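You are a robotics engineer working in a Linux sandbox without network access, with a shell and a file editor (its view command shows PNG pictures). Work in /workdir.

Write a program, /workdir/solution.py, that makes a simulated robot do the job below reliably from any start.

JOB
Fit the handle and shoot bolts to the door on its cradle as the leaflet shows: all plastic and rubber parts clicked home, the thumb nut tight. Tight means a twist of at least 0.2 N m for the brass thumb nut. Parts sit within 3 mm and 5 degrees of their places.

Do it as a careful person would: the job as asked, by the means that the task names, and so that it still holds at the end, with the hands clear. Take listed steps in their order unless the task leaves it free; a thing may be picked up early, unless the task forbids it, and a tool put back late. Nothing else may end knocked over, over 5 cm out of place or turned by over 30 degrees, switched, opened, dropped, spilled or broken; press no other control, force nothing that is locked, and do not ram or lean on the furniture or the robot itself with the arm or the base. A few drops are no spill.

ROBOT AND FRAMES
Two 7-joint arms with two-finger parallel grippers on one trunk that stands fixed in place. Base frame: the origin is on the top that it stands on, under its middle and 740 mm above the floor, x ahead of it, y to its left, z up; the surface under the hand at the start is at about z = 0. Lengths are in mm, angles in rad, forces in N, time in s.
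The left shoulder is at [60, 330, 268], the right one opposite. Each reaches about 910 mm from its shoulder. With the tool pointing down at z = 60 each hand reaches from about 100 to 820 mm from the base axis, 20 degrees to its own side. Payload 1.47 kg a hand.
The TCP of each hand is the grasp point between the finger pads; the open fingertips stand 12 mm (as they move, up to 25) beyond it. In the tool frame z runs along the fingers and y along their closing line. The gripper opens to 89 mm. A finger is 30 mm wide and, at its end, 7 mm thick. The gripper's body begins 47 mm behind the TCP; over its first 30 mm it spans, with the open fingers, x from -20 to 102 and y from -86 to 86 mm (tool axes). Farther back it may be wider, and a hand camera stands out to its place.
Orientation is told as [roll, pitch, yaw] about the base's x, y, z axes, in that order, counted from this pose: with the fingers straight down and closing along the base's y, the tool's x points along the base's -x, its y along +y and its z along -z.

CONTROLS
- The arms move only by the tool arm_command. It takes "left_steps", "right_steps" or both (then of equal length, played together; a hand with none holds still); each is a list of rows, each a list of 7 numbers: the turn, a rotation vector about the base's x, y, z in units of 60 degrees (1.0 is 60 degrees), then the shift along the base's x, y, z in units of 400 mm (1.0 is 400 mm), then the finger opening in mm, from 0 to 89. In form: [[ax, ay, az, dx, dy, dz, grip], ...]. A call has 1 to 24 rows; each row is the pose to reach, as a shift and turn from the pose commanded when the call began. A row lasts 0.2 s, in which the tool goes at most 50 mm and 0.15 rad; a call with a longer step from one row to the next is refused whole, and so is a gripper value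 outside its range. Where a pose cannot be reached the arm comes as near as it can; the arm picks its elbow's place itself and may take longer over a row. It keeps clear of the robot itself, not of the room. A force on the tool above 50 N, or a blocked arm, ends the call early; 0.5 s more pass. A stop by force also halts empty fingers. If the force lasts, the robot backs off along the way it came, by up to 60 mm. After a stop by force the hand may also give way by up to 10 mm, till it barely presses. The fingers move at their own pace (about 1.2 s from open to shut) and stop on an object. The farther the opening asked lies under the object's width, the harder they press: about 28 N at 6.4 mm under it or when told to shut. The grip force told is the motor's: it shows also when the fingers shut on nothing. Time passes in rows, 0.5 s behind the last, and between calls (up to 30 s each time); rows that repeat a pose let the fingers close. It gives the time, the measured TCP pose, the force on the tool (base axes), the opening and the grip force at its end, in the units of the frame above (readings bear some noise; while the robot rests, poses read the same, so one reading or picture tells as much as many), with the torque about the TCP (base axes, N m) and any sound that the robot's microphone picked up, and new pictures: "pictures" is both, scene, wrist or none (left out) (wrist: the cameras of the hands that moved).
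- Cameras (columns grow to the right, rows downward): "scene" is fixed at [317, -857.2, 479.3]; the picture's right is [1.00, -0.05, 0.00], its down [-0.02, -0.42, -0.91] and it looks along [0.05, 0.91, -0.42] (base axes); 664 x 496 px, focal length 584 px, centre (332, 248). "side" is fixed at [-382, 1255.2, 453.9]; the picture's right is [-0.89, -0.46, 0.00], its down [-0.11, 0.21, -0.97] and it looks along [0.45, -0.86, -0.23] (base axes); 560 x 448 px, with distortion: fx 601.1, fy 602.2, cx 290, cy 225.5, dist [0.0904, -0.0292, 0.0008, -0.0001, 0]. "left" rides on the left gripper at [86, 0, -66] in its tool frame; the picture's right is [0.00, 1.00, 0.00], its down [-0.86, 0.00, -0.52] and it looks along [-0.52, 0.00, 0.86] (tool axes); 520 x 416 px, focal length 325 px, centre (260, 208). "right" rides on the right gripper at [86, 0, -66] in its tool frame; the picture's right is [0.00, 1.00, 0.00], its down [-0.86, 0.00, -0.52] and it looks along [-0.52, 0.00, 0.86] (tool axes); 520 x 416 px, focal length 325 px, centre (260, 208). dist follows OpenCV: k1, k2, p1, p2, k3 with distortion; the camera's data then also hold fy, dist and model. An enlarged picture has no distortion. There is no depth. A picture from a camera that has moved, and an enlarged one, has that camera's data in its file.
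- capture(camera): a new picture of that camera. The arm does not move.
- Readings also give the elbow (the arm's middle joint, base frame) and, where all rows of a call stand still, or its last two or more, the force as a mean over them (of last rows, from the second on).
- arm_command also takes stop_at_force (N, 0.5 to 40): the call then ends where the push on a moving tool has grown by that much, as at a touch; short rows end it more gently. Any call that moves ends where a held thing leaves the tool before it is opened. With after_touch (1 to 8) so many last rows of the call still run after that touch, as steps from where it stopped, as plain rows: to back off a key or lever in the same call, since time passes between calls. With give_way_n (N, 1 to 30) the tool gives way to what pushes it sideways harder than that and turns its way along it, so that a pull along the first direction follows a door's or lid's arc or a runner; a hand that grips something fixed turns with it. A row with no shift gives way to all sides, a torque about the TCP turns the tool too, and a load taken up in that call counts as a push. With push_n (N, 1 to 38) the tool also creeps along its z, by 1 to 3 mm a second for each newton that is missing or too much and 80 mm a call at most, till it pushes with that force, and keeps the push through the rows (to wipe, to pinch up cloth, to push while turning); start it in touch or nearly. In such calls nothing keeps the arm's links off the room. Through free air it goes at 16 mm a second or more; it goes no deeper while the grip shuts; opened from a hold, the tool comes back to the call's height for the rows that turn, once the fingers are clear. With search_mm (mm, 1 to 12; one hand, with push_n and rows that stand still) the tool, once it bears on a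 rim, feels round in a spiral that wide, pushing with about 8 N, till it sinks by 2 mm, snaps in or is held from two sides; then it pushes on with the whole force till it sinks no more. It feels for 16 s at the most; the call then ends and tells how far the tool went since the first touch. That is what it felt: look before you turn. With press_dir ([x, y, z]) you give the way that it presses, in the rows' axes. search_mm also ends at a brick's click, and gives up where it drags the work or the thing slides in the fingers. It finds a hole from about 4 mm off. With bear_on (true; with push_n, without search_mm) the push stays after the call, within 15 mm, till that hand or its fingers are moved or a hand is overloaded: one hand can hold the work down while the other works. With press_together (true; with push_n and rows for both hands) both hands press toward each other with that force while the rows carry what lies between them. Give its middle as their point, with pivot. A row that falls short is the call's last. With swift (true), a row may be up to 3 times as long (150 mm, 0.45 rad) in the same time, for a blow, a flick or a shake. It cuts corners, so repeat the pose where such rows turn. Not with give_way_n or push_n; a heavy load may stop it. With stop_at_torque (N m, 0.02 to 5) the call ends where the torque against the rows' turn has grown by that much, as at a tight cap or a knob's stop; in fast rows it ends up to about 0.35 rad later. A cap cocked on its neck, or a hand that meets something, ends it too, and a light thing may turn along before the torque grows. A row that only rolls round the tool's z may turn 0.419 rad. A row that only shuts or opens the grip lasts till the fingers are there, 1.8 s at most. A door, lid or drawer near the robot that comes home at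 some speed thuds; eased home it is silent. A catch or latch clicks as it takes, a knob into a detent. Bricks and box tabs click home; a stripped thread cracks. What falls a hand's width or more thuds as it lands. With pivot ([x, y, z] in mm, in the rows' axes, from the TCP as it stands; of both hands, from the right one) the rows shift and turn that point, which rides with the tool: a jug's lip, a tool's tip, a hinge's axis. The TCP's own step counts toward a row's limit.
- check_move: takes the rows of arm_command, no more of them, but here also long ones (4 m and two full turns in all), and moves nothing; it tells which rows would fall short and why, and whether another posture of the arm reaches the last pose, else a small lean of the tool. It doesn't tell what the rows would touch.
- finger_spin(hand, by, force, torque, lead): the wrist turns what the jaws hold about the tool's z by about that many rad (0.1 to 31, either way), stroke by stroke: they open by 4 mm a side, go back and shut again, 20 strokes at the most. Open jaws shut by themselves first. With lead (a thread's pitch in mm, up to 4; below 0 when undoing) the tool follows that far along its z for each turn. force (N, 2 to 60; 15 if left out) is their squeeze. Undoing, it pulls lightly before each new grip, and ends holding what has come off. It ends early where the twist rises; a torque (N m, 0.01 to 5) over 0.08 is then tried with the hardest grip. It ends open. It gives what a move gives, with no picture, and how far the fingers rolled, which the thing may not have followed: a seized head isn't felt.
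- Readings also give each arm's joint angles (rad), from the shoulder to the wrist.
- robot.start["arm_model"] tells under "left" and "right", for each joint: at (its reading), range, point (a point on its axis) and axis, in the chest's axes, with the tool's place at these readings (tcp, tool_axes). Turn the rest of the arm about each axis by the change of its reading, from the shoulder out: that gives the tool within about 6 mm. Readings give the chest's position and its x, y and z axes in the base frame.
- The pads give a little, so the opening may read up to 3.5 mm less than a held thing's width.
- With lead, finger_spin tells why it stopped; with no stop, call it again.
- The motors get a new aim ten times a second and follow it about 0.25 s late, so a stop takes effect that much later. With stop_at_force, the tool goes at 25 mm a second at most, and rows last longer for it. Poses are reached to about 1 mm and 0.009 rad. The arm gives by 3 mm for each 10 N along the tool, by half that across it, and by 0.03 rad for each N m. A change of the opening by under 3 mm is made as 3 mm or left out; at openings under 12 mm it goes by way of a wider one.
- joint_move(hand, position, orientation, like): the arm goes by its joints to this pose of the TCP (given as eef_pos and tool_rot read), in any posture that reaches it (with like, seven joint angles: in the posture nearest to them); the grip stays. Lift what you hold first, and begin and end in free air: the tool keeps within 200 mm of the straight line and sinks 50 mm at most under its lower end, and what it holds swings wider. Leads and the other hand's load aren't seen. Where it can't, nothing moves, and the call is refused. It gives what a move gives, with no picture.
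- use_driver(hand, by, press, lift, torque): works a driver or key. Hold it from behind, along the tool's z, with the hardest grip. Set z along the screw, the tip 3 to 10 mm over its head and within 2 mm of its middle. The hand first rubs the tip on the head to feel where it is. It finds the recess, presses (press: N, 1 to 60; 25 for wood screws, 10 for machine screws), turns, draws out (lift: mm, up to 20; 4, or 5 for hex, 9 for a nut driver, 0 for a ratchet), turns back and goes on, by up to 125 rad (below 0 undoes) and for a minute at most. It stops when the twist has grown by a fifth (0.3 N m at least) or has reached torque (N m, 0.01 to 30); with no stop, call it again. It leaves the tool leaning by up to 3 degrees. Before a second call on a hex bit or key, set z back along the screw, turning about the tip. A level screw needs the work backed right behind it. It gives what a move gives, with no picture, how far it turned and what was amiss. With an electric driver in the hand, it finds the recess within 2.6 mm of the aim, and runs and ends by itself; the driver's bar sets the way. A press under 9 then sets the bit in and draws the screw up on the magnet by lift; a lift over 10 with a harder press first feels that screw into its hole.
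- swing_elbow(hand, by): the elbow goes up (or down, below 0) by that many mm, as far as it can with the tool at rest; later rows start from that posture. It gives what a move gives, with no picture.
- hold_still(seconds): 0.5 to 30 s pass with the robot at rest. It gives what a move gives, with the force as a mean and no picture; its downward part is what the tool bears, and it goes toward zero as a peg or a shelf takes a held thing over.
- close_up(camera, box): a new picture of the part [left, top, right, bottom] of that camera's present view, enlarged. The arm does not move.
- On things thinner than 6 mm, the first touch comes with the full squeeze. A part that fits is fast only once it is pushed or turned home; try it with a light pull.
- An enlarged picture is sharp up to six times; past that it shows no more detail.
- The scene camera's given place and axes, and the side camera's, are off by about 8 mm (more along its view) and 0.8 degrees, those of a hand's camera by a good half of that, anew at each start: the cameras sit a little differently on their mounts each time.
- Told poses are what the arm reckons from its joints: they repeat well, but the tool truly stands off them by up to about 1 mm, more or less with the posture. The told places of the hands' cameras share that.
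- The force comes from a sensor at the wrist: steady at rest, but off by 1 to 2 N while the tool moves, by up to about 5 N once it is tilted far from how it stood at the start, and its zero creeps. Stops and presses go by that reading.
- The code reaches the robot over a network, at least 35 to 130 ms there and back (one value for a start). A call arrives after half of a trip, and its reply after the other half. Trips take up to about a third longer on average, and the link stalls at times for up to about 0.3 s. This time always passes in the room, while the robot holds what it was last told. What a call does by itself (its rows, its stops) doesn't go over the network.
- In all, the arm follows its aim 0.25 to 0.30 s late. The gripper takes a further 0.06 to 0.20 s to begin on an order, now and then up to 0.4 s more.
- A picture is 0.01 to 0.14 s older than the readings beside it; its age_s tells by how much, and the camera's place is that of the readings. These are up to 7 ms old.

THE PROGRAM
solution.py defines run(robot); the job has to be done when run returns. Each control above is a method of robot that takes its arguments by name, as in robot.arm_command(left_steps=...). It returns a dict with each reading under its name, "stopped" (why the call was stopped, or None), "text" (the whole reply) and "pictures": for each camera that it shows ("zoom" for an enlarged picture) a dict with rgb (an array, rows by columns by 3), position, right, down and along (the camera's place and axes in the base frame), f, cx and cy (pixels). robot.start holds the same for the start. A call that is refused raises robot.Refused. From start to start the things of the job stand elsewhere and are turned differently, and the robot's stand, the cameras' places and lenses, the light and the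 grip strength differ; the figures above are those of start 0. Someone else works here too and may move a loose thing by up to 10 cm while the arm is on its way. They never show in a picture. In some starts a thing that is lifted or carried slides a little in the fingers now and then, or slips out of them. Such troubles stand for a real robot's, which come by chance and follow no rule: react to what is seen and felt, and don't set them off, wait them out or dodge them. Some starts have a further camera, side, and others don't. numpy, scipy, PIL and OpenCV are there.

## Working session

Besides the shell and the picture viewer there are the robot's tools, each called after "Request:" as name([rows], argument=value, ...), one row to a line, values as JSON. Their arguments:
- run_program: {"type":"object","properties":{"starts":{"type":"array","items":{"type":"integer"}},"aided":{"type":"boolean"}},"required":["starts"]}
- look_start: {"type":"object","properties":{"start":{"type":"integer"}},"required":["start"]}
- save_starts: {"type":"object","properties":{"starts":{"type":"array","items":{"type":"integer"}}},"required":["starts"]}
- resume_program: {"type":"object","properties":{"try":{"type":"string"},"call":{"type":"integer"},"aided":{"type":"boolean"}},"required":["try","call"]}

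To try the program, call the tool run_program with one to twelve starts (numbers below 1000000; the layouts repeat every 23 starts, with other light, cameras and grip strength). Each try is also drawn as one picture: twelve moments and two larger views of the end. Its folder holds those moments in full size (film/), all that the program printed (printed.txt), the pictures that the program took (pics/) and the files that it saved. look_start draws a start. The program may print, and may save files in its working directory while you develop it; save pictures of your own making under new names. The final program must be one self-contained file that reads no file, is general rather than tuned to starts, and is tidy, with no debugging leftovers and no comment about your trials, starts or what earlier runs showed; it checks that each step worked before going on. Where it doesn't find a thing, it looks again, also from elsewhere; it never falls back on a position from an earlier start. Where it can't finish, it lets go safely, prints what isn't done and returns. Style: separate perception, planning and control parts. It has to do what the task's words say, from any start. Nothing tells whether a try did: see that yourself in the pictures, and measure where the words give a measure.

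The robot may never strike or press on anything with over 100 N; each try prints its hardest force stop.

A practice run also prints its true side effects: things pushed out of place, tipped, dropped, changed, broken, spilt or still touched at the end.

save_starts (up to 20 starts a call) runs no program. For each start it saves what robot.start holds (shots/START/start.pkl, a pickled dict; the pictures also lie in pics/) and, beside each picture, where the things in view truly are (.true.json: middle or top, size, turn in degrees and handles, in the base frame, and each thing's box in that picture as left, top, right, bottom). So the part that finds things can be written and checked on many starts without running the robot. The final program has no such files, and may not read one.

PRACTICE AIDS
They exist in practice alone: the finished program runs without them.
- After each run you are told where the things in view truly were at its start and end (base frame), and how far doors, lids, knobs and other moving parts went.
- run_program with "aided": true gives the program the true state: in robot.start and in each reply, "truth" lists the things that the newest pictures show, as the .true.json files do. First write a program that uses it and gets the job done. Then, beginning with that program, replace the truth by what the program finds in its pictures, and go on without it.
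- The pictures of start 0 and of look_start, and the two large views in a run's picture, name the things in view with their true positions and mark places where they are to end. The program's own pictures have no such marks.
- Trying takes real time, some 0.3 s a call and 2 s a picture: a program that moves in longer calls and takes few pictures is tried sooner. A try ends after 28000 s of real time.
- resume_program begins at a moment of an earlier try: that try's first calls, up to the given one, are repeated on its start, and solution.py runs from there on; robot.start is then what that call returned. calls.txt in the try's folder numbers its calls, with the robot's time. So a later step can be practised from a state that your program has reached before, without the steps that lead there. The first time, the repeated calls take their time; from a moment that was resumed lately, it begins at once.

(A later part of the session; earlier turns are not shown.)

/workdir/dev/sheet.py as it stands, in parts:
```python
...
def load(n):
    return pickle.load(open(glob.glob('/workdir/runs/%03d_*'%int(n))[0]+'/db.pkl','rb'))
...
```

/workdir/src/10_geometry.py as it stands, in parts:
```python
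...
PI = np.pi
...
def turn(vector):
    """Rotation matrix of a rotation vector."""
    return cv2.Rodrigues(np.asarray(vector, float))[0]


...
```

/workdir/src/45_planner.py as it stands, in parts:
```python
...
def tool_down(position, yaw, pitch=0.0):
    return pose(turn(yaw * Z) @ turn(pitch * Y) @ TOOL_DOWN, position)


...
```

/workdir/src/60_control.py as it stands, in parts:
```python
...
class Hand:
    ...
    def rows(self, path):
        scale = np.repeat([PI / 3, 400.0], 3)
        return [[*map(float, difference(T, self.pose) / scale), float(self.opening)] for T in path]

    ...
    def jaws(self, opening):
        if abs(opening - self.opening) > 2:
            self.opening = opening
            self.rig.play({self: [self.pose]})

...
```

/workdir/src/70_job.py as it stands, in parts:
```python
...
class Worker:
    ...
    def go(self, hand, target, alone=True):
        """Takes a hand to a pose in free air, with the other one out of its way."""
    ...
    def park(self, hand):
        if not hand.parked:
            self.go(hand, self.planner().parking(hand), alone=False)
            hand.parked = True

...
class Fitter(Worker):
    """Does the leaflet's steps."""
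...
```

View /tmp/a.png

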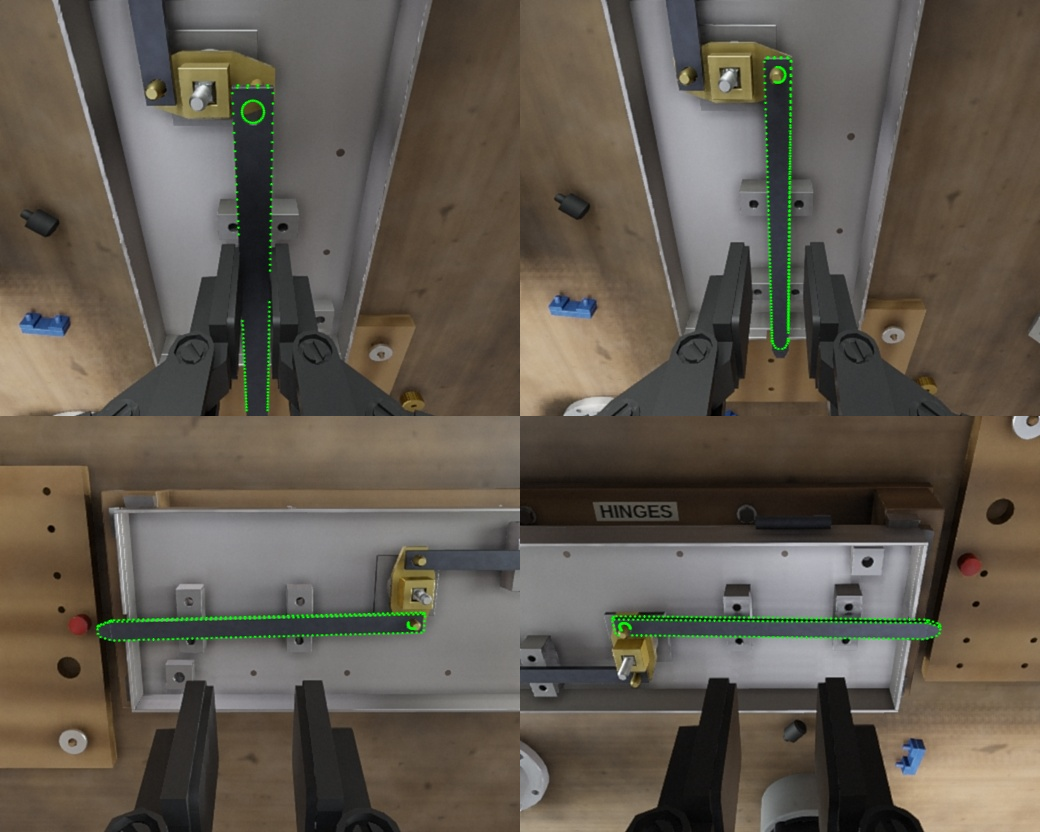

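```bash
cd /workdir && sed -n 1,60p src/20_shapes.py; cat src/35_bench.py
```

```text
# ======================================================================================
# Shapes of the things
# ======================================================================================
# The cradle, the door and the kit board have x across the bench and z = 0 at their feet.
# A part has z = 0 at the face on which it is seated, with z up as it is fitted.

SPINDLE_X = -15.0
CRADLE_FLOOR, CRADLE_TOP, BOARD_TOP = 12.0, 52.0, 14.0
BOSS_TOP = 18.2
GUIDE_BOSSES = [(SPINDLE_X - 20 * side, side * y) for side in (-1, 1) for y in (70, 140)]
BUFFER_BOSSES = [(46, -150), (46, 150)]
GUIDE_STANDS = [(-30, 54), (-90, 54), (-90, 0), (-90, -54)]
BUFFER_STANDS = [(-30, 0), (-30, -54)]
WASHER_PEG = (90, 54)


def cradle_shape():
    def tab(thickness, low, high):
        wedge = Shape(3.0).prism([(0, 0), (thickness, 0), (thickness, high), (0, low)], -9, 9)
        return Shape().join(wedge, pose(np.c_[X, Z, -Y]))

    corner, nest = tab(6.7, 5, 10), tab(5.7, 5.7, 10)
    s = Shape(5.0).box(-74.8, 74.8, -199.7, 199.7, 0, CRADLE_FLOOR, "top")
    for k in (-1, 1):
        s.box(-74.8, 74.8, 160 * k, 194.8 * k, CRADLE_FLOOR, CRADLE_TOP)
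        for j in (-1, 1):
            s.cylinder(6.6, CRADLE_FLOOR, 13.2, 57 * j, 75 * k, "top", 8)
            s.cylinder(5.5, 13.2, 17.5, 57 * j, 75 * k, "", 6)
            s.join(corner, at(65.6 * j, 169.7 * k, CRADLE_TOP, (j - 1) * PI / 2))
            s.join(corner, at(56 * j, 180.6 * k, CRADLE_TOP, k * PI / 2))
        for y in (0, -62):
            s.join(nest, at(SPINDLE_X + 9.4 * k, y, CRADLE_FLOOR, (k - 1) * PI / 2))
    s.join(nest, at(SPINDLE_X, 12.3, CRADLE_FLOOR, PI / 2))
    s.join(nest, at(SPINDLE_X, -80.3, CRADLE_FLOOR, -PI / 2))
    s.spacing = 2.0
    return s.outline(rectangle(52.6, 65.8, -28, 28), CRADLE_FLOOR + 0.1)


def door_shape():
    s = Shape(6.0).box(-65, 65, -180, 180, 0, 2, "foot")
    for k in (-1, 1):
        notch = SPINDLE_X - 20 * k
        s.box(65 * k, 63.3 * k, -180, 180, 0, 26, "").line((65 * k, -180, 26), (65 * k, 180, 26))
        for x0, x1, top in ((-65, notch - 7, 26), (notch - 7, notch + 7, BOSS_TOP), (notch + 7, 65, 26)):
            s.box(x0, x1, 180 * k, 178.3 * k, 0, top, "").line((x0, 180 * k, top), (x1, 180 * k, top))
        for j in (-1, 1):
            s.line((notch + 7 * j, 179.3 * k, BOSS_TOP), (notch + 7 * j, 179.3 * k, 26))
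            s.line((65 * j, 180 * k, 0), (65 * j, 180 * k, 26))
        s.box(65, 73, 78 * k, 122 * k, 0, 10, "")
    s.spacing = 3.0
    for x, y in GUIDE_BOSSES:
        s.box(x - 21, x + 21, y - 8, y + 8, 2, BOSS_TOP, "top sides")
        s.circle(2.55, BOSS_TOP, x - 13, y).circle(2.55, BOSS_TOP, x + 13, y)
    for x, y in BUFFER_BOSSES:
        s.box(x - 9, x + 9, y - 9, y + 9, 2, 12, "top sides").circle(3.5, 12, x, y)
    for y in (-100, -35, 35, 100):
        s.circle(2, 2.2, 47, y)
    s.box(SPINDLE_X - 20, SPINDLE_X + 20, -20, 20, 2, 6, "top")
    s.spacing = 1.5
    return s.circle(9, 6, SPINDLE_X, 0)
FLAT = (0.001, 0.001, 0.05, 6, 6, 0.5)
RESTING = (0.015, 0.015, 0.2, 3, 3, 0.2)
FREE = (0.3, 0.3, 0.3, 4, 4, 4)


def tones(colours):
    """Redness, yellowness and lightness, on scales that don't depend on the exposure."""
    red, green, blue = np.moveaxis(np.log(colours + 5.0), -1, 0)
    return np.stack([red - green, green - blue, np.log(colours.mean(axis=-1) + 5)], axis=-1)


def outline_share(kind, T, view, others=None):
    """The share of a part's outline along which a view shows its colour inside and another outside."""
    points, tangents = edges_in_sight(kind.shape, T, view, others)
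    step = unit(np.cross(tangents, points - view.eye)) * max(1.0, 2.3 * view.pixel_size(T[:3, 3]))
    body = kind.shape.solids.placed(T)
    ahead, behind = (body.hide(2 * (points + k * step) - view.eye, view.eye) for k in (1, -1))
    rim = ahead != behind
    if rim.sum() < 6:
        return 0.0
    inward = np.where(ahead[rim, None], step[rim], -step[rim])
    inside, outside = (tones(view.colours(points[rim] + k * inward)) for k in (1, -1))
    distinct = np.linalg.norm(inside - outside, axis=1) > 0.13
    inside[:, 2] -= outside[:, 2]
    return float(np.mean(distinct & np.all((inside > kind.colour.low) & (inside < kind.colour.high), axis=1)))


def blobs(kind, view, count):
    """Pixels where something of a part's size and colour stands out from its ground, the clearest first."""
    cell = kind.radius / 6
    small, free = view.shrunk(min(view.pixel_size(view.on_level(view.size / 2, 10)[0]) / cell, 1.0))
    ground = cv2.medianBlur(np.clip(small, 0, 255).astype(np.uint8), 25)
    tone = tones(cv2.GaussianBlur(small, (0, 0), 1.6))
    tone[..., 2] -= tones(ground)[..., 2]
    fits = np.all((tone > np.subtract(kind.colour.low, 0.08)) & (tone < np.add(kind.colour.high, 0.08)), axis=2)
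    tone[..., :2] -= tones(ground)[..., :2]
    response = np.maximum(tone @ kind.colour.contrast, 0).astype(np.float32) * fits
    response = (cv2.GaussianBlur(response, (0, 0), 2.0) - cv2.GaussianBlur(response, (0, 0), 6.0)) * free
    rows, columns = np.nonzero((response > 0.07) & (response == cv2.dilate(response, np.ones((9, 9)))))
    order = np.argsort(-response[rows, columns])[:count]
    return (np.c_[columns, rows][order] + 0.5) * view.size / small.shape[1::-1] - 0.5


def best_fit(shape, poses, views, slack, reaches, others=None):
    fits = [fit(shape, T, views, slack, reaches, others) for T in poses]
    return max(fits, key=lambda f: f.score * f.seen / (f.seen + 25), default=Fit(np.eye(4), 0.0, 0))


def likeliest(kind, poses, views, slack, reaches, others):
    """Of the fits of a part that begin at some poses, the one that edges, colour and room bear out best."""
    def weight(found):
        share = np.mean([outline_share(kind, found.pose, view, others) for view in views])
        sunk = np.mean(others.clearance(apply(found.pose, kind.shape.points)) < -1.5)
        shown = found.seen / (found.seen + 2 * kind.radius * len(views))
        return found.score * (0.6 + share) * shown * max(1 - 5 * sunk, 0.6)

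    return max((fit(kind.shape, T, views, slack, reaches, others) for T in poses), key=weight)


def find_flat(shape, views, centre, half_x, half_y, yaws, others=None, cell=3.0):
    """Looks in a region of the bench for a thing that stands flat."""
    poses = []
    for view in views:
        shifts = grid((0, 0, 0), half_x, half_y, cell)
        shifts = shifts[view.covers(shifts + centre, -100)]
        if len(shifts):
            poses += search(shape, [at(*centre, yaw) for yaw in yaws], view, shifts, cell, 2)
    return best_fit(shape, poses, views, FLAT, (2 * cell, cell, 1.5, 0.8), others)


def find_door(view, centre, half_x, half_y):
    """Looks for the door around a point, allowing for a camera that sits off its told place."""
    guesses = [at(*centre, yaw) for yaw in np.arange(-4, 5) * 0.05]
    poses = search(DOOR, guesses, view, grid((0, 0, 0), half_x, half_y, 4.0), 4.0, 2)
    return best_fit(DOOR, poses, [view], (0.03, 0.03, 0.05, 8, 8, 15), (8, 5, 3, 1.5, 0.8))


def guesses_at(kind, rests, view, pixel, ground):
    """Poses of a part whose middle shows at a pixel, for each way to lie on the ground."""
    step = min(0.26, 5 / kind.radius)
    placed = [(T, view.on_level(pixel, ground + apply(T, kind.middle)[2])[0]) for T in rests]
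    return [shifted(spun, (x, y, ground)) for T, (x, y, _) in placed for spun in kind.spun(T, step)]


def merit(kind, T, views, others):
    """How well the views that show a place bear out a part there, by its edges and by its colour."""
    marks, others = [(0.0, 1e-3)], others.near(apply(T, kind.middle), kind.radius + 100)
    for view in views:
        if view.covers(apply(T, kind.middle)):
            poses = search(kind.shape, [T], view, grid((0, 0, 0), 7, 7, 1.0), 1.0, 1)
            found = best_fit(kind.shape, poses, [view], RESTING, (1.5,), others)
            marks.append((found.score * outline_share(kind, found.pose, view, others), found.seen))
    marks, weights = np.transpose(marks)
    return float(np.average(marks, weights=weights))


def pose_from_one(kind, hint, view, others):
    """The pose of a part that lies in a usual way near a hinted pose, from a close view."""
    cell, poses = max(kind.radius / 40, 0.7), [hint]
    pixel, shifts = view.project(apply(hint, kind.middle)), grid((0, 0, 0), 18 * cell, 18 * cell, cell)
    levels, counts = np.unique(others.level_under(apply(hint, kind.shape.points) + 8 * Z).round(), return_counts=True)
    for ground in levels[np.argsort(-counts)[:3]]:
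        poses += search(kind.shape, guesses_at(kind, kind.rests, view, pixel, ground), view, shifts, cell, 3)
    return likeliest(kind, poses, [view], RESTING, (3, 1.5, 0.8, 0.4), others)


def pose_from_two(kind, hints, views, others):
    """The pose of a part that lies in any way near the first of some hinted poses, from two close views."""
    point, cell = apply(hints[0], kind.middle), max(kind.radius / 30, 0.7)
    tilts = np.radians((0, 6, 12, 20) if kind is BOLT else np.arange(0, 181, 22.5))
    rests = [kind.lying(tilt, azimuth) for tilt in tilts for azimuth in (
        np.arange(0, 2 * PI / kind.folds, 0.45 / max(np.sin(tilt), 0.05)) if kind.folds else [PI / 2])]
    guesses = [shifted(T, point - apply(T, kind.middle))
               for rest in rests for T in kind.spun(rest, min(0.26, 7 / kind.radius))]
    poses = list(hints)
    for first, second in (views, views[::-1]):
        ray = unit(point - first.eye)
        along = (np.arange(-25, 26)[:, None, None] * cell * ray + grid((0, 0, 0), cell, cell, cell)).reshape(-1, 3)
        for T in search(kind.shape, guesses, first, grid((0, 0, 0), 12 * cell, 12 * cell, cell), cell, 6):
            poses += search(kind.shape, [T], second, along, cell, 1)
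    return likeliest(kind, poses, views, FREE, (4 * cell, 2.5 * cell, 1.5 * cell, 0.5), others)


def pose_in_hand(kind, T, tool, view):
    """The pose of a held part that was gripped at T, but may have slid between the fingers."""
    axes, reaches = tool[:3, :3], (2, 1, 0.5)
    firm = fit(kind.shape, T, [view], (0.015, 0.03, 0.015, 1, 0.6, 0.4), reaches, axes=axes)
    if firm.score > 0.6 and kind.misfit(firm.pose, T) < 1.5:
        return firm
    pads = at(*apply(tool, (0, 0, 18)))
    guesses = [pads @ pose(turn(a * axes[:, 1])) @ inverse(pads) @ T for a in np.arange(-8, 9) * 0.08]
    shifts = grid((0, 0, 0), 14, 14, 0.7)[:, [0, 2, 1]] @ axes.T
    fits = [fit(kind.shape, guess, [view], (0.02, 0.1, 0.02, 3, 0.6, 3), reaches, axes=axes)
            for guess in [firm.pose] + search(kind.shape, guesses, view, shifts, 0.7, 4)]
    slid = max(fits, key=lambda f: f.score * np.sqrt(f.seen))
    return slid if slid.score * np.sqrt(slid.seen) > 1.12 * firm.score * np.sqrt(firm.seen) else firm


def seat_as_seen(seat, anchor, views, others):
    """A seat, shifted to where the views show the thing that it belongs to."""
    found = fit(anchor.shape, anchor.pose, views, (0.002, 0.002, 0.01 if anchor.kind is None else 0.03, 1.5, 1.5, 0.3),
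                (3, 1.5, 0.8, 0.4), others)
    shift = (found.pose @ inverse(anchor.pose) @ seat - seat)[:3, 3] * (1, 1, 0)
    return shifted(seat, shift) if found.score > 0.25 and found.seen > 20 and np.linalg.norm(shift) < 5 else seat


class Thing:
    """A shape at a pose. A part has a kind, and is loose till it is fitted."""

    def __init__(self, shape, T, kind=None, score=1.0):
        self.shape, self.pose, self.kind, self.score = shape, T, kind, score
        self.loose = kind is not None
        self.views = []  # close views that show the part where it is now
        self.failures = 0

    @property
    def middle(self):
        return apply(self.pose, self.kind.middle if self.kind else (0, 0, 0))

    @property
    def solids(self):
        return self.shape.solids.placed(self.pose)


class Bench:
    """What is known of the things on the bench."""

    def __init__(self):
        self.things, self.dismissed = [], []
        self.door = self.cradle = self.board = None
        self.foreign = robot_room() + unexplored_room()

    def add(self, *arguments):
        self.things.append(Thing(*arguments))
        return self.things[-1]

    def fitted(self, kind):
        return [t for t in self.things if t.kind is kind and not t.loose]

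    def sightings(self, kind):
        """The loose parts of a kind that may be there, the surest first."""
        return sorted((t for t in self.things if t.kind is kind and t.loose), key=lambda t: -t.score)

    def loose(self, kinds=KINDS):
        """The surest sightings, as many of each kind as are still to be fitted."""
        return [t for kind in kinds for t in self.sightings(kind)[:kind.count - len(self.fitted(kind))]]

    def solids(self, without=(), loose=True):
        things = [t for t in self.things if not t.loose] + (self.loose() if loose else [])
        return Solids(body for t in things if t not in without for body in t.solids.bodies) + self.foreign

    def in_work_place(self, points):
        """Which points lie on this job's stretch of the bench, clear of the things that aren't part of it."""
        offsets = points[:, 1] - self.cradle.pose[1, 3]
        clear = self.foreign.clearance(points * (1, 1, 0) + 10 * Z) > 4
        return clear & (offsets > -610) & (offsets < 520) & (points[:, 0] > -40)

    def dismiss(self, part):
        self.things.remove(part)
        self.dismissed.append(part)

    def _rivals(self, kind, middle):
        """The sightings that can't be true if a part of this kind has its middle there."""
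        return [t for t in self.things if t.kind and (t.kind is kind or max(kind.radius, t.kind.radius) < 35)
                and np.linalg.norm(t.middle - middle) < 0.6 * min(kind.radius + t.kind.radius, 50)]

    def drop_doubles(self, part):
        doubles = [t for t in self._rivals(part.kind, part.middle) if t.loose and t is not part and t.score < 0.5]
        doubles += [t for t in self.sightings(part.kind) if t is not part and np.linalg.norm(t.middle - part.middle) < 8]
        self.things = [t for t in self.things if t not in doubles]

    def _on_mark(self, point):
        """Whether a label or a hole lies there that can pass for a part."""
        marks = [apply(self.cradle.pose, (59, y, 0)) for y in range(-24, 25, 12)]
        marks += [apply(self.door.pose, (SPINDLE_X, 0, 0))]
        marks += [apply(self.board.pose, (30, 54, 0))] if self.board else []
        return any(np.linalg.norm((mark - point)[:2]) < 13 for mark in marks)

    def note(self, kind, T, views, others):
        """Takes a sighting of a part, unless something surer is known to be there."""
        middle = apply(T, kind.middle)
        usual = abs(T[2, 2] - kind.rests[0][2, 2]) < 0.2
        doubts = sum(t.kind is kind and np.linalg.norm(t.middle - middle) < 15 for t in self.dismissed)
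        score = merit(kind, T, views, others) * (1.0 if usual else 0.75) * 0.5 ** (doubts + self._on_mark(middle))
        rivals = self._rivals(kind, middle)
        if score > 0.17 and all(t.loose and t.score < score for t in rivals):
            self.things = [t for t in self.things if t not in rivals]
            self.add(kind.shape, T, kind, score)

    def find_fixtures(self, views):
        """Finds the things that stand still around the cradle."""
        x, y, _ = self.cradle.pose[:3, 3]
        self.foreign = robot_room() + next_bench_room().placed(at(y=y))
        square, others = (-0.05, 0, 0.05), self.solids()
        for centre, half_y in (((570, y - 40, 0), 200), ((540, y + 800, 0), 250)):
            found = find_flat(LEAFLET, views, centre, 90, half_y, np.arange(-3, 4) * 0.04, cell=4.0)
            if found.score > 0.3:
                self.foreign += LEAFLET.solids.placed(found.pose)
            else:
                self.foreign += LEAFLET.solids.placed(at(530, centre[1]))
        found = find_flat(OTHER_KIT, views, (x + 30, y + 600, 0), 120, 170, square)
        if found.score > 0.35:
            self.foreign += other_kit_room().placed(found.pose)
        found = find_flat(BOARD, views, (x + 20, y - 320, 0), 100, 120, square, others)
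        if found.score > 0.3:
            self.board = self.add(BOARD, found.pose)
        found = find_flat(RACK, views, (330, y + 310, 0), 230, 120, np.arange(-12, 13) * 0.05, others)
        if found.score > 0.3:
            self.add(RACK, found.pose)

    def _blob_poses(self, kind, view, fixed):
        """Poses of a small part that may explain the spots of its colour in a view."""
        raised, tried = fixed.placed(at(z=6)), 0
        for pixel in blobs(kind, view, 60):
            point = raised.first_hit(view.on_level(pixel, 6), view.eye)
            known = [t for t in self.things if t.kind and t.score > 0.55
                     and np.linalg.norm(view.project(t.middle) - pixel) * view.pixel_size(t.middle) < 11]
            if known or not self.in_work_place(point)[0] or tried >= kind.count + 7:
                continue
            tried, cell = tried + 1, max(view.pixel_size(point[0]), 0.9)
            near = fixed.near(point[0], 110)
            guesses = guesses_at(kind, kind.rests, view, pixel, near.level_under(point[0]))
            poses = search(kind.shape, guesses, view, grid((0, 0, 0), kind.radius / 2, kind.radius / 2, cell), cell, 3)
            yield best_fit(kind.shape, poses, [view], RESTING, (2.5, 1.2), near)

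    def _edge_poses(self, kind, view, fixed, levels, rests):
        """Poses of a part that match the edges anywhere in a view."""
        cell = float(np.clip(kind.radius / 10, 1.2, 3.0))
        corners = view.on_level(view.size * np.array([(0.5, 0.5), (0, 0), (1, 1)]), 0)
        half = min(np.linalg.norm(corners[1:] - corners[0], axis=1).max(), 450)
        coarse = grid(corners[0], half, half, 5 * cell)
        coarse = coarse[self.in_work_place(coarse)]
        ground = fixed.level_under(coarse + 90 * Z)
        for level in levels:
            shifts = coarse[(np.abs(ground - level) < 13) & view.covers(coarse + level * Z, 5)] - corners[0]
            shifts = (shifts[:, None] + grid((0, 0, 0), 2 * cell, 2 * cell, cell)).reshape(-1, 3)
            guesses = [shifted(T, corners[0] + level * Z)
                       for rest in rests for T in kind.spun(rest, 2 * cell / kind.radius)]
            for T in search(kind.shape, guesses, view, shifts, cell, 2 * kind.count + 2) if len(shifts) else ():
                yield fit(kind.shape, T, [view], (0.02, 0.02, 0.1, 6, 6, 0.5), (2 * cell, cell, 1.2), fixed)

    def scan(self, views, kinds, thorough=False):
        """Notes the loose parts of these kinds that the views show."""
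        fixed = self.solids(loose=False)
        for rack in [t for t in self.things if t.shape is RACK and BOLT in kinds]:
            for y in (-23, 23):
                poses = [rack.pose @ at(0, y, 17.1, yaw) @ at(-BOLT.middle[0]) for yaw in (0, PI)]
                self.note(BOLT, best_fit(BOLT.shape, poses, views, FLAT, (5, 3, 1.5, 0.8)).pose, views, fixed)
        for kind, view in itertools.product(kinds, views):
            wanting = len([t for t in self.loose([kind]) if t.score > 0.4]) + len(self.fitted(kind)) < kind.count
            fits = [self._blob_poses(kind, view, fixed)] if kind in SMALL_KINDS else []
            if wanting and thorough:
                levels = (0, 17, CRADLE_TOP + 20) if kind is BOLT else (0, BOARD_TOP, CRADLE_TOP + 2)
                fits.append(self._edge_poses(kind, view, fixed, levels, kind.rests))
            elif wanting and not fits:
                fits.append(self._edge_poses(kind, view, fixed, (17 if kind is BOLT else 0,), kind.rests[:1]))
            for found in itertools.chain(*fits):
                if found.score > 0.3 and found.seen > 25:
                    self.note(kind, found.pose, views, fixed)
```

```bash
cd /workdir && cat src/30_fit.py
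```

```text
# ======================================================================================
# Perception
# ======================================================================================

class View:
    """A picture with its camera's pose, and the bodies of the hand that stand in its way."""

    def __init__(self, picture, camera, correction=None, blockers=None):
        self.camera = camera
        axes = np.c_[picture["right"], picture["down"], picture["along"]]
        self.told = pose(Rotation.from_matrix(axes).as_matrix(), picture["position"])
        self.pose = self.told if correction is None else self.told @ correction
        self.f, self.centre = picture["f"], np.array([picture["cx"], picture["cy"]]) - 0.5
        self.rgb = picture["rgb"]
        self.size = np.array(self.rgb.shape[1::-1])
        self.blockers = blockers or Solids()
        self._blurred, self._fields = {}, {}

    @property
    def eye(self):
        return self.pose[:3, 3]

    def project(self, points):
        local = (points - self.eye) @ self.pose[:3, :3]
        return self.centre + self.f * local[..., :2] / np.maximum(local[..., 2:], 1e-3)

    def rays(self, pixels):
        flat = (np.atleast_2d(pixels) - self.centre) / self.f
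        return unit(np.c_[flat, np.ones(len(flat))] @ self.pose[:3, :3].T)

    def on_level(self, pixels, z):
        rays = self.rays(pixels)
        return self.eye + rays * (z - self.eye[2]) / np.minimum(rays[:, 2:], -0.05)

    def covers(self, points, border=3):
        pixels = self.project(points)
        return ((pixels > border) & (pixels < self.size - 1 - border)).all(axis=-1)

    def pixel_size(self, point):
        return max(float((point - self.eye) @ self.pose[:3, 2]), 1.0) / self.f

    def colours(self, points, blur=0.8):
        """The colours at these points in space, from a picture smoothed over so many pixels."""
        level = int(np.clip(round(2 * np.log2(blur / 0.8)), 0, 7))
        if level not in self._blurred:
            self._blurred[level] = cv2.GaussianBlur(self.rgb.astype(np.float32), (0, 0), 0.8 * 2 ** (level / 2))
        pixels = self.project(points).astype(np.float32).reshape(len(points), -1, 2)
        values = cv2.remap(self._blurred[level], pixels, None, cv2.INTER_LINEAR, borderMode=cv2.BORDER_REPLICATE)
        return values.reshape(*points.shape[:-1], 3)

    def shrunk(self, scale):
        """The picture at a smaller scale, and where the hand leaves it free."""
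        size = np.maximum(np.round(self.size * scale).astype(int), 8)
        small = cv2.resize(self.rgb.astype(np.float32), size, interpolation=cv2.INTER_AREA)
        free = np.ones(small.shape[:2], np.uint8)
        for _, corners in self.blockers.bodies:
            outline = np.clip((self.project(corners) + 0.5) * size / self.size - 0.5, -1e4, 1e4)
            cv2.fillConvexPoly(free, cv2.convexHull(np.round(outline).astype(np.int32)), 0)
        return small, cv2.erode(free, np.ones((5, 5)))

    def edge_field(self, scale):
        """For each pixel of the shrunk picture, the edge there as a vector at twice its angle."""
        scale = min(1.12 ** round(np.log(scale) / np.log(1.12)), 1.0)
        if scale not in self._fields:
            small, free = self.shrunk(scale)
            small = cv2.GaussianBlur(small, (0, 0), 0.7)
            slope = cv2.Sobel(small, -1, 1, 0) + 1j * cv2.Sobel(small, -1, 0, 1)
            field = np.square(slope).sum(axis=2) / np.square(8 * (small.mean(axis=2) + 50))
            field *= free / (np.abs(field) + 0.04 ** 2)
            self._fields[scale] = np.dstack([field.real, field.imag]).astype(np.float32)
        return self._fields[scale]


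Fit = namedtuple("Fit", "pose score seen")
Fit.__doc__ = "A pose, the share of the edges in sight that the pictures confirm, and their count."


def edges_in_sight(shape, T, view, others=None):
    """Edge points of a shape at pose T that a view should show, with their tangents."""
    eye = apply(inverse(T), view.eye)
    points, tangents = shape.edges(eye)
    shown = ~shape.solids.hide(points, eye, -0.12)
    points, tangents = apply(T, points[shown]), tangents[shown] @ T[:3, :3].T
    shown = view.covers(points) & (np.abs((tangents * unit(points - view.eye)).sum(axis=1)) < 0.96)
    points, tangents = points[shown], tangents[shown]
    shown = ~view.blockers.hide(points, view.eye, 0.4)
    if others is not None:
        shown &= ~others.hide(points, view.eye, -0.2)
    return points[shown], tangents[shown]


def find_edges(view, points, tangents, reach):
    """Looks across each edge point, within a reach, for the likeliest step in colour.

    Returns the directions looked in, the offsets found and how clear each step is (0 to 1).
    """
    pixel = view.pixel_size(points.mean(axis=0))
    pitch = max(reach / 8, 0.6 * pixel)
    half = max(int(round(reach / pitch)), 2) + 2
    offsets = np.arange(-half, half + 1) * pitch
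    across = unit(np.cross(tangents, points - view.eye))
    along = np.array([-1.0, 0.0, 1.0]) * max(1.3 * pixel, 0.3)
    grid = (points[:, None, None] + offsets[None, :, None, None] * across[:, None, None]
            + along[None, None, :, None] * tangents[:, None, None])
    blur = max(0.8, 0.8 * pitch / pixel)
    colours = view.colours(grid, blur)
    profile = colours.mean(axis=2)
    slope = np.linalg.norm(profile[:, 2:] - profile[:, :-2], axis=2) / (2 * pitch / pixel)
    drift = np.linalg.norm(colours[:, 1:-1, 2] - colours[:, 1:-1, 0], axis=2) / (2 * along[2] / pixel)
    slope = np.maximum(slope - drift, 0) * np.hypot(blur, 1.0) / (profile[:, 1:-1].mean(axis=2) + 50)
    peak = (slope[:, 1:-1] >= slope[:, :-2]) & (slope[:, 1:-1] > slope[:, 2:])
    clarity = slope[:, 1:-1] ** 2 / (slope[:, 1:-1] ** 2 + 0.045 ** 2)
    merit = peak * clarity * slope[:, 1:-1] ** 0.3 * np.exp(-(offsets[2:-2] / offsets[-3]) ** 2)
    rows, best = np.arange(len(points)), merit.argmax(axis=1)
    before, top, after = (slope[rows, best + k] for k in range(3))
    between = np.clip(0.5 * (before - after) / np.minimum(before - 2 * top + after, -1e-9), -0.5, 0.5)
    return across, offsets[2:-2][best] + between * pitch, (peak * clarity)[rows, best]


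def fit(shape, T, views, slack, reaches=(3.0, 1.5, 0.8, 0.4), others=None, axes=None):
    """Moves a shape from pose T till its edges lie on those in the pictures.

    slack tells how far the pose may be off T: three turns, then three shifts, about and
    along the given axes (those of the base frame if left out).
    """
    basis = np.kron(np.eye(2), np.eye(3) if axes is None else axes)
    prior = basis @ np.diag(1 / np.square(slack)) @ basis.T
    start, score, seen = T, 0.0, 0
    for reach in np.repeat(reaches, 2):
        found = []
        for view in views:
            points, tangents = edges_in_sight(shape, T, view, others)
            if len(points):
                floor = max(0.12, 0.6 * view.pixel_size(T[:3, 3]))
                found.append((points, *find_edges(view, points, tangents, reach), np.full(len(points), floor)))
        if sum(len(f[0]) for f in found) < 8:
            return Fit(T, 0.0, 0)
        points, across, offsets, clarity, floor = (np.concatenate(column) for column in zip(*found))
        jacobian = np.c_[np.cross(points - T[:3, 3], across), across]
        drift, step = difference(T, start), np.zeros(6)
        for share in (1.0, 0.6, 0.4, 0.3):
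            scale = np.maximum(share * reach, floor)
            weights = clarity / (1 + ((offsets - jacobian @ step) / scale) ** 2) ** 2 / (2 * scale) ** 2
            weights *= min(1.0, 60 / len(points))  # the errors along an edge don't average out
            step = np.linalg.solve(jacobian.T @ (weights[:, None] * jacobian) + prior,
                                   jacobian.T @ (weights * offsets) - prior @ drift)
        T = moved(T, step)
        misses = (offsets - jacobian @ step) / np.maximum(2 * floor, 0.35)
        score, seen = float(np.mean(clarity * np.exp(-misses ** 2))), len(points)
    return Fit(T, score, seen)


def grid(centre, half_x, half_y, cell):
    """Level points around a centre."""
    xs, ys = (np.arange(-round(half / cell), round(half / cell) + 1) * cell for half in (half_x, half_y))
    return np.stack(np.meshgrid(xs, ys, [0.0]), axis=-1).reshape(-1, 3) + centre


def search(shape, guesses, view, shifts, cell, count):
    """Tries a shape at each guessed pose with each shift; gives the poses that match a view best."""
    field = view.edge_field(view.pixel_size(guesses[0][:3, 3] + shifts.mean(axis=0)) / cell)
    scale = np.array(field.shape[1::-1]) / view.size
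    lens = np.c_[np.r_[np.diag(view.f * scale), [(0, 0)]], np.r_[(view.centre + 0.5) * scale - 0.5, 1]]
    lens = lens @ view.pose[:3, :3].T
    batches = np.array_split((shifts @ lens.T).astype(np.float32), len(shifts) // 600 + 1)
    matches = []
    for T in guesses:
        eye = apply(inverse(T), view.eye)
        points, tangents = shape.edges(eye)
        chosen = np.linspace(0, len(points) - 1, min(len(points), 200)).astype(int)
        chosen = chosen[~shape.solids.hide(points[chosen], eye, -0.12)]
        points, tangents = apply(T, points[chosen]), tangents[chosen] @ T[:3, :3].T
        along = (view.project(points + tangents) - view.project(points)) @ (1, 1j)
        weights = -along ** 2 / (np.abs(along) + 1e-6) / np.abs(along).sum()
        weights = np.c_[weights.real, weights.imag].ravel().astype(np.float32)
        seen, scores = (lens @ (points - view.eye).T).astype(np.float32), []
        for batch in batches:
            u, v, w = (seen[k] + batch[:, k:k + 1] for k in range(3))
            scores.append(cv2.remap(field, u / w, v / w, cv2.INTER_NEAREST).reshape(len(batch), -1) @ weights)
        scores = np.concatenate(scores)
        for _ in range(min(count, 3)):
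            best = scores.argmax()
            matches.append((scores[best], shifted(T, shifts[best])))
            good = np.flatnonzero(scores > 0.3 * scores[best])
            scores[good[np.abs(shifts[good] - shifts[best]).max(axis=1) < 8 * cell]] = -1
    corners, distinct = shape.solids.corners[::5], []
    for score, T in sorted(matches, key=lambda match: -match[0]):
        if score < 0 or len(distinct) == count:
            break
        if all(np.abs(apply(T, corners) - apply(other, corners)).max() > 5 * cell for other in distinct):
            distinct.append(T)
    return distinct


def mount_correction(sightings):
    """How a camera truly sits on its hand, from (view, pose) sightings of a thing flat on the bench.

    Gives the thing's pose as well, and by how many mm the sightings disagree.
    """
    def misfits(p):
        correction, thing = pose(turn(p[:3]), p[3:6]), at(p[6], p[7], 0, p[8])
        errors = [difference(view.told @ correction @ inverse(view.pose) @ T, thing) for view, T in sightings]
        return np.r_[np.ravel(np.array(errors) / (0.004, 0.004, 0.002, 0.5, 0.5, 0.7)), p[:3] / 0.01, p[3:6] / 8]

    T = sightings[0][1]
    solution = least_squares(misfits, np.r_[np.zeros(6), T[:2, 3], yaw_of(T)], loss="soft_l1", x_scale="jac")
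    p, spread = solution.x, np.abs(solution.fun[:-6].reshape(-1, 6)[:, 3:]).max() * 0.6
    return pose(turn(p[:3]), p[3:6]), at(*p[6:8], 0, p[8]), spread
```

```bash
cd /workdir
cat dev/build.py; sed -n 1,60p dev/record.py; cat /tmp/x1.py | head -30; sed -n 1,80p src/10_geometry.py
```

```text
"""build.py [--final] [extra files...]: concatenates src/*.py (+ dev extras) into solution.py"""
import glob,sys
args=[a for a in sys.argv[1:] if not a.startswith('--')]
text=''.join(open(f).read() for f in sorted(glob.glob('/workdir/src/*.py'))).rstrip()+'\n'
if '--final' not in sys.argv:
    for a in args+['dev/record.py']: text+='\n\n'+open('/workdir/'+a).read()
compile(text,'solution.py','exec')
open('/workdir/solution.py','w').write(text); print(len(text.splitlines()),'lines')
import pickle as _pk, time as _tm, traceback as _tb
def _j(v): return ','.join(map(str,v))
class _Rec:
    def __init__(s,r):
        s.r=r; s.Refused=r.Refused; s.start=dict(r.start); s.n=0; s.f=open('log.pkl','wb'); s.t0=_tm.time(); s.now=s.start.get('time',0)
        s.put(('start',None,s.start))
    def put(s,e):
        n,kw,r=e
        if isinstance(r,dict):
            r=dict(r); r['pictures']={k:dict(p,rgb=cv2.imencode('.png',p['rgb'],[cv2.IMWRITE_PNG_COMPRESSION,1])[1]) for k,p in (r.get('pictures') or {}).items()}
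        _pk.dump((n,kw,r),s.f); s.f.flush()
    def __getattr__(s,name):
        def call(**kw):
            s.n+=1
            try: r=getattr(s.r,name)(**kw)
            except s.r.Refused as ex:
                s.put((name,kw,str(ex))); print('#%d'%s.n,name,'REFUSED',ex); raise
            s.put((name,kw,dict(r))); s.now=r.get('time',s.now)
            if VERBOSE and name not in('close_up','capture','check_move'):
                hs=[h for h in('left','right') if kw.get('hand')==h or h+'_steps' in kw]
                extra={k:v for k,v in r.items() if not k.startswith(('left_','right_','chest')) and 'allow a turn' not in k and not k.startswith('stopped') and k not in('text','pictures','time','stopped','truth')}
                print('#%d t%.1f'%(s.n,r['time']),name[:5],{k:v for k,v in kw.items() if not k.endswith('_steps') and k not in('like','position','orientation','hand')} or '',*['%s %s %s F%s g%.1f/%.0f'%(h[0],_j(r[h+'_eef_pos']),_j(r[h+'_tool_rot']),_j(r[h+'_force']),r[h+'_finger_gap'],r[h+'_gripper_force']) for h in hs],(r['stopped'] or '').replace('stopped in row','STOP').replace('the force on the tool changed by as much as was asked','F').split('; the commanded')[0][:150],extra or '')
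            return r
        return call
VERBOSE=globals().get('VERBOSE',True)
_run=run
def run(robot):
    global REC
    np.set_printoptions(precision=2,suppress=True,linewidth=200)
    REC=r=_Rec(robot)
    import contextlib
    with open('out.txt','w',buffering=1) as f, contextlib.redirect_stdout(f):
        try: _run(r); err=''
        except Exception: err=_tb.format_exc(); print(err)
    print(err[-900:])
    print('END calls',r.n,'sim',r.now,'real %.0f'%(_tm.time()-r.t0),'cpu %.0f'%_tm.process_time())
def run(robot):
    import pickle
    st=pickle.load(open('/workdir/shots/0/start.pkl','rb'))
    class R:
        Refused=robot.Refused; start=dict(st,**{k:v for k,v in robot.start.items() if k!='pictures'})
        def __getattr__(s,n): return getattr(robot,n)
    lens=Rig(type('S',(),dict(start=st)))
    rig=Rig(R()); h=rig.hands[0]; h.mount=lens.hands[0].mount
    def show(tag): r=rig.readings; print(tag,r['left_eef_pos'],r['left_tool_rot'],r['left_force'],r.get('heard'),(r['stopped'] or '')[:90])
    h.rise(70); T0=h.pose; P=np.array([240,264.5,78.])
    for i,(yaw,lean) in enumerate(((PI/2,-0.55),(PI/2+0.01,-0.55),(PI,-0.3))):
        cam=tool_down((0,0,0),yaw,lean)@h.mount; eye=P-190*cam[:3,2]; T=tool_down(eye-cam[:3,3],yaw,lean)
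        if i==1: continue
        h.move(shifted(T,30*Z)); h.move(T); show('view')
        cv2.imwrite('v%d.png'%i,h.look(P,60).rgb[...,::-1])
    h.move(T0)
    for dx in (11,-11):
        T=shifted(T0,(dx-1.5,0,-70)); h.move(shifted(T,15*Z)); h.move(T,stride=5,stop_at_force=5)
        h.bear_down(8,push_n=37,give_way_n=2); show('press %d'%dx)
        h.rise(40); show('rise')
"""Fits a handle and shoot bolts to a door on its cradle, in the order of the leaflet.

Parts of this file: geometry, shapes of the things, perception, planning, control, the job.
Lengths are in mm, angles in rad; poses are 4x4 matrices in the base frame.
"""
import functools
import itertools
from collections import namedtuple

import cv2
import numpy as np
from scipy.optimize import least_squares
from scipy.spatial.transform import Rotation

# ======================================================================================
# Geometry
# ======================================================================================

PI = np.pi
X, Y, Z = np.eye(3)
TOOL_DOWN = np.diag([-1.0, 1.0, -1.0])


def unit(v):
    v = np.asarray(v, float)
    return v / np.maximum(np.linalg.norm(v, axis=-1, keepdims=True), 1e-9)


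def turn(vector):
    """Rotation matrix of a rotation vector."""
    return cv2.Rodrigues(np.asarray(vector, float))[0]


def turn_vector(matrix):
    return Rotation.from_matrix(matrix).as_rotvec()


def pose(rotation=None, position=None):
    T = np.eye(4)
    if rotation is not None:
        T[:3, :3] = rotation
    if position is not None:
        T[:3, 3] = position
    return T


def at(x=0.0, y=0.0, z=0.0, yaw=0.0):
    return pose(turn(yaw * Z), (x, y, z))


def inverse(T):
    return pose(T[:3, :3].T, -T[:3, :3].T @ T[:3, 3])


def apply(T, points):
    return np.asarray(points, float) @ T[:3, :3].T + T[:3, 3]


def shifted(T, shift):
    return pose(T[:3, :3], T[:3, 3] + shift)


def moved(T, step):
    """T turned about its own origin by step[:3] and shifted by step[3:], in base axes."""
    return pose(turn(step[:3]) @ T[:3, :3], T[:3, 3] + step[3:])


def difference(A, B):
    """The step that takes pose B to pose A."""
    return np.r_[turn_vector(A[:3, :3] @ B[:3, :3].T), A[:3, 3] - B[:3, 3]]


def distance(A, B):
    return float(np.linalg.norm(A[:3, 3] - B[:3, 3]))


def angle(a, b):
    return float(np.arccos(np.clip(unit(a) @ unit(b), -1, 1)))
```

```bash
cd /workdir && cat > /tmp/x2.py <<'E'
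VERBOSE=True
def run(robot):
    import pickle
    w=Fitter(robot)
    for h in w.hands: w.park(h)
    L=w.hands[0]; L.jaws(30)
    w.go(L,tool_down((400,0,330),0))
    out=[]; t=0
    cases=[((60,-330),(0,35,70),(30,110,230)),((0,0),(-50,0,50),(30,150)),((60,330),(0,-45,60),(30,))]
    for c,dirs,zs in cases:
        for d,z,yaw,pitch in itertools.product(dirs,zs,np.arange(-4,4)*PI/4,(0,0.45,-0.45)):
            u=turn(np.radians(d)*Z)@X
            path=[tool_down(np.r_[c,z]+u*r,yaw,pitch) for r in 360-12*np.arange(24)]
            try: r=robot.check_move(left_steps=L.rows(path))
            except robot.Refused as e: r={'text':str(e)}
            out.append((c,d,z,yaw,pitch,path,{k:v for k,v in r.items() if k!='pictures'}))
    pickle.dump((out,{k:v for k,v in w.rig.readings.items() if k!='pictures'},robot.start['arm_model']),open('cm.pkl','wb'))
    for o in out[:3]: print(o[-1])
E
python dev/build.py ../tmp/x2.py
```

```text
2440 lines
```

Request:
run_program(starts=[0])

```text
start 0: the program ran to its end; ended at 39 s after 440 calls; force stops 0; side effects: none; picture: runs/026_start0/film.png
truly, at the start (base frame, mm): door handle middle [325.0, 511.0, 43.0], turned 21.0 degrees; loft door panel middle [448.0, 110.0, 13.0], turned -90.0 degrees; bolt crank middle [226.0, 416.0, 8.0], turned -103.0 degrees; shoot bolt middle [394.0, 435.0, 19.0], turned 0.0 degrees; shoot bolt middle [394.0, 389.0, 19.0], turned 0.0 degrees; spindle washer middle [394.0, -122.0, 23.0], turned -90.0 degrees; spindle bush middle [458.0, -162.0, 7.0], turned 166.0 degrees; push-on clip middle [297.0, -106.0, 20.0], turned 164.0 degrees; door buffer middle [116.0, 16.0, 8.0], turned 140.0 degrees; push-on clip middle [294.0, -357.0, 6.0], turned -27.0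 degrees; door buffer middle [616.0, -235.0, 8.0], turned 57.0 degrees; bolt guide middle [224.0, -319.0, 7.0], turned -156.0 degrees; bolt guide middle [81.0, -98.0, 7.0], turned -98.0 degrees; bolt guide middle [424.0, -320.0, 7.0], turned -133.0 degrees; bolt guide middle [382.0, -269.0, 7.0], turned -118.0 degrees; brass thumb nut middle [457.0, -234.0, 7.0], turned 94.0 degrees
truly, at the end (base frame, mm): door handle middle [325.0, 511.0, 43.0], turned 21.0 degrees; loft door panel middle [448.0, 110.0, 13.0], turned -90.0 degrees; bolt crank middle [226.0, 416.0, 8.0], turned -103.0 degrees; shoot bolt middle [394.0, 435.0, 19.0], turned 0.0 degrees; shoot bolt middle [394.0, 389.0, 19.0], turned 0.0 degrees; spindle washer middle [394.0, -122.0, 23.0], turned -90.0 degrees; spindle bush middle [458.0, -162.0, 7.0], turned 166.0 degrees; push-on clip middle [297.0, -106.0, 20.0], turned 164.0 degrees; door buffer middle [116.0, 16.0, 8.0], turned 140.0 degrees; push-on clip middle [294.0, -357.0, 6.0], turned -27.0 degrees; door buffer middle [616.0, -235.0, 8.0], turned 57.0 degrees; bolt guide middle [224.0, -319.0, 7.0], turned -156.0 degrees; bolt guide middle [81.0, -98.0, 7.0], turned -98.0 degrees; bolt guide middle [424.0, -320.0, 7.0], turned -133.0 degrees; bolt guide middle [382.0, -269.0, 7.0], turned -118.0 degrees; brass thumb nut middle [457.0, -234.0, 7.0], turned 94.0 degrees

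END calls 440 sim 16.2 real 207 cpu 3
```

```bash
cd /workdir && python - <<'E'
import pickle,re,collections
out,rd,model=pickle.load(open('runs/026_start0/cm.pkl','rb'))
for k in (0,1,13,220,400): print(out[k][:5],str(out[k][-1])[:900]); print()
print({k:v for k,v in rd.items() if 'right' in k})
E
```

```text
((60, -330), 0, 30, np.float64(-3.141592653589793), 0) {'stopped': None, 'text': 'left hand would fall short: row 1, 2, 3, 4, 5, 6, 7, 8, 9, 10, 11, 12, 13, 14, 15, 16, 17, 18, 19, 20, 21, 22, 23, 24 (row 1: joint 7 at its end (1 is at the shoulder); short by 232.0 mm and 1.641 rad; no clear posture reaches the last pose from here)', 'left hand would fall short': 'row 1, 2, 3, 4, 5, 6, 7, 8, 9, 10, 11, 12, 13, 14, 15, 16, 17, 18, 19, 20, 21, 22, 23, 24 (row 1: joint 7 at its end (1 is at the shoulder); short by 232.0 mm and 1.641 rad; no clear posture reaches the last pose from here)'}

((60, -330), 0, 30, np.float64(-3.141592653589793), 0.45) {'stopped': None, 'text': 'left hand would fall short: row 7, 9, 10, 11, 12, 13, 14, 15, 16, 17, 18, 19, 20, 21, 22, 23, 24 (row 7: the arm would meet the other arm; short by 11.0 mm and 0.0 rad; no clear posture reaches the last pose from here)', 'left hand would fall short': 'row 7, 9, 10, 11, 12, 13, 14, 15, 16, 17, 18, 19, 20, 21, 22, 23, 24 (row 7: the arm would meet the other arm; short by 11.0 mm and 0.0 rad; no clear posture reaches the last pose from here)'}

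((60, -330), 0, 30, np.float64(0.0), 0.45) {'stopped': None, 'text': 'left hand would fall short: row 1, 2, 3, 4, 5, 6, 7, 8, 9, 10, 11, 12, 13, 14, 21, 22, 23, 24 (row 1: the arm is stretched; short by 121.0 mm and 0.122 rad; no clear posture reaches the last pose from here)', 'left hand would fall short': 'row 1, 2, 3, 4, 5, 6, 7, 8, 9, 10, 11, 12, 13, 14, 21, 22, 23, 24 (row 1: the arm is stretched; short by 121.0 mm and 0.122 rad; no clear posture reaches the last pose from here)'}

((0, 0), -50, 30, np.float64(-2.356194490192345), 0.45) {'stopped': None, 'text': 'left hand would fall short: row 1, 2, 3, 4, 5, 6, 7, 8, 9, 10, 11, 12, 13, 14, 15, 16, 17, 18, 19, 20, 21, 22, 23, 24 (row 1: joint 7 at its end (1 is at the shoulder); short by 109.0 mm and 0.593 rad; no clear posture reaches the last pose from here)', 'left hand would fall short': 'row 1, 2, 3, 4, 5, 6, 7, 8, 9, 10, 11, 12, 13, 14, 15, 16, 17, 18, 19, 20, 21, 22, 23, 24 (row 1: joint 7 at its end (1 is at the shoulder); short by 109.0 mm and 0.593 rad; no clear posture reaches the last pose from here)'}

((60, 330), -45, 30, np.float64(0.7853981633974483), 0.45) {'stopped': None, 'text': "left hand would fall short: row 19, 20, 21, 22, 23, 24 (row 19: the arm would meet the robot's body; short by 3.0 mm and 0.0 rad; no clear posture reaches the last pose from here)", 'left hand would fall short': "row 19, 20, 21, 22, 23, 24 (row 19: the arm would meet the robot's body; short by 3.0 mm and 0.0 rad; no clear posture reaches the last pose from here)"}

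{'right_eef_pos': [211.3, -660.4, 330.3], 'right_tool_rot': [0.0, 0.002, -1.569], 'right_force': [0.1, -0.6, 0.1], 'right_wrist_torque': [0.09, 0.01, 0.0], 'right_finger_gap': 88.8, 'right_gripper_force': 0.0, 'right_joint angles': [-1.075, -0.391, -0.054, 2.131, -0.019, 1.401, -2.695], 'right_elbow': [27.2, -275.9, 559.0]}
```

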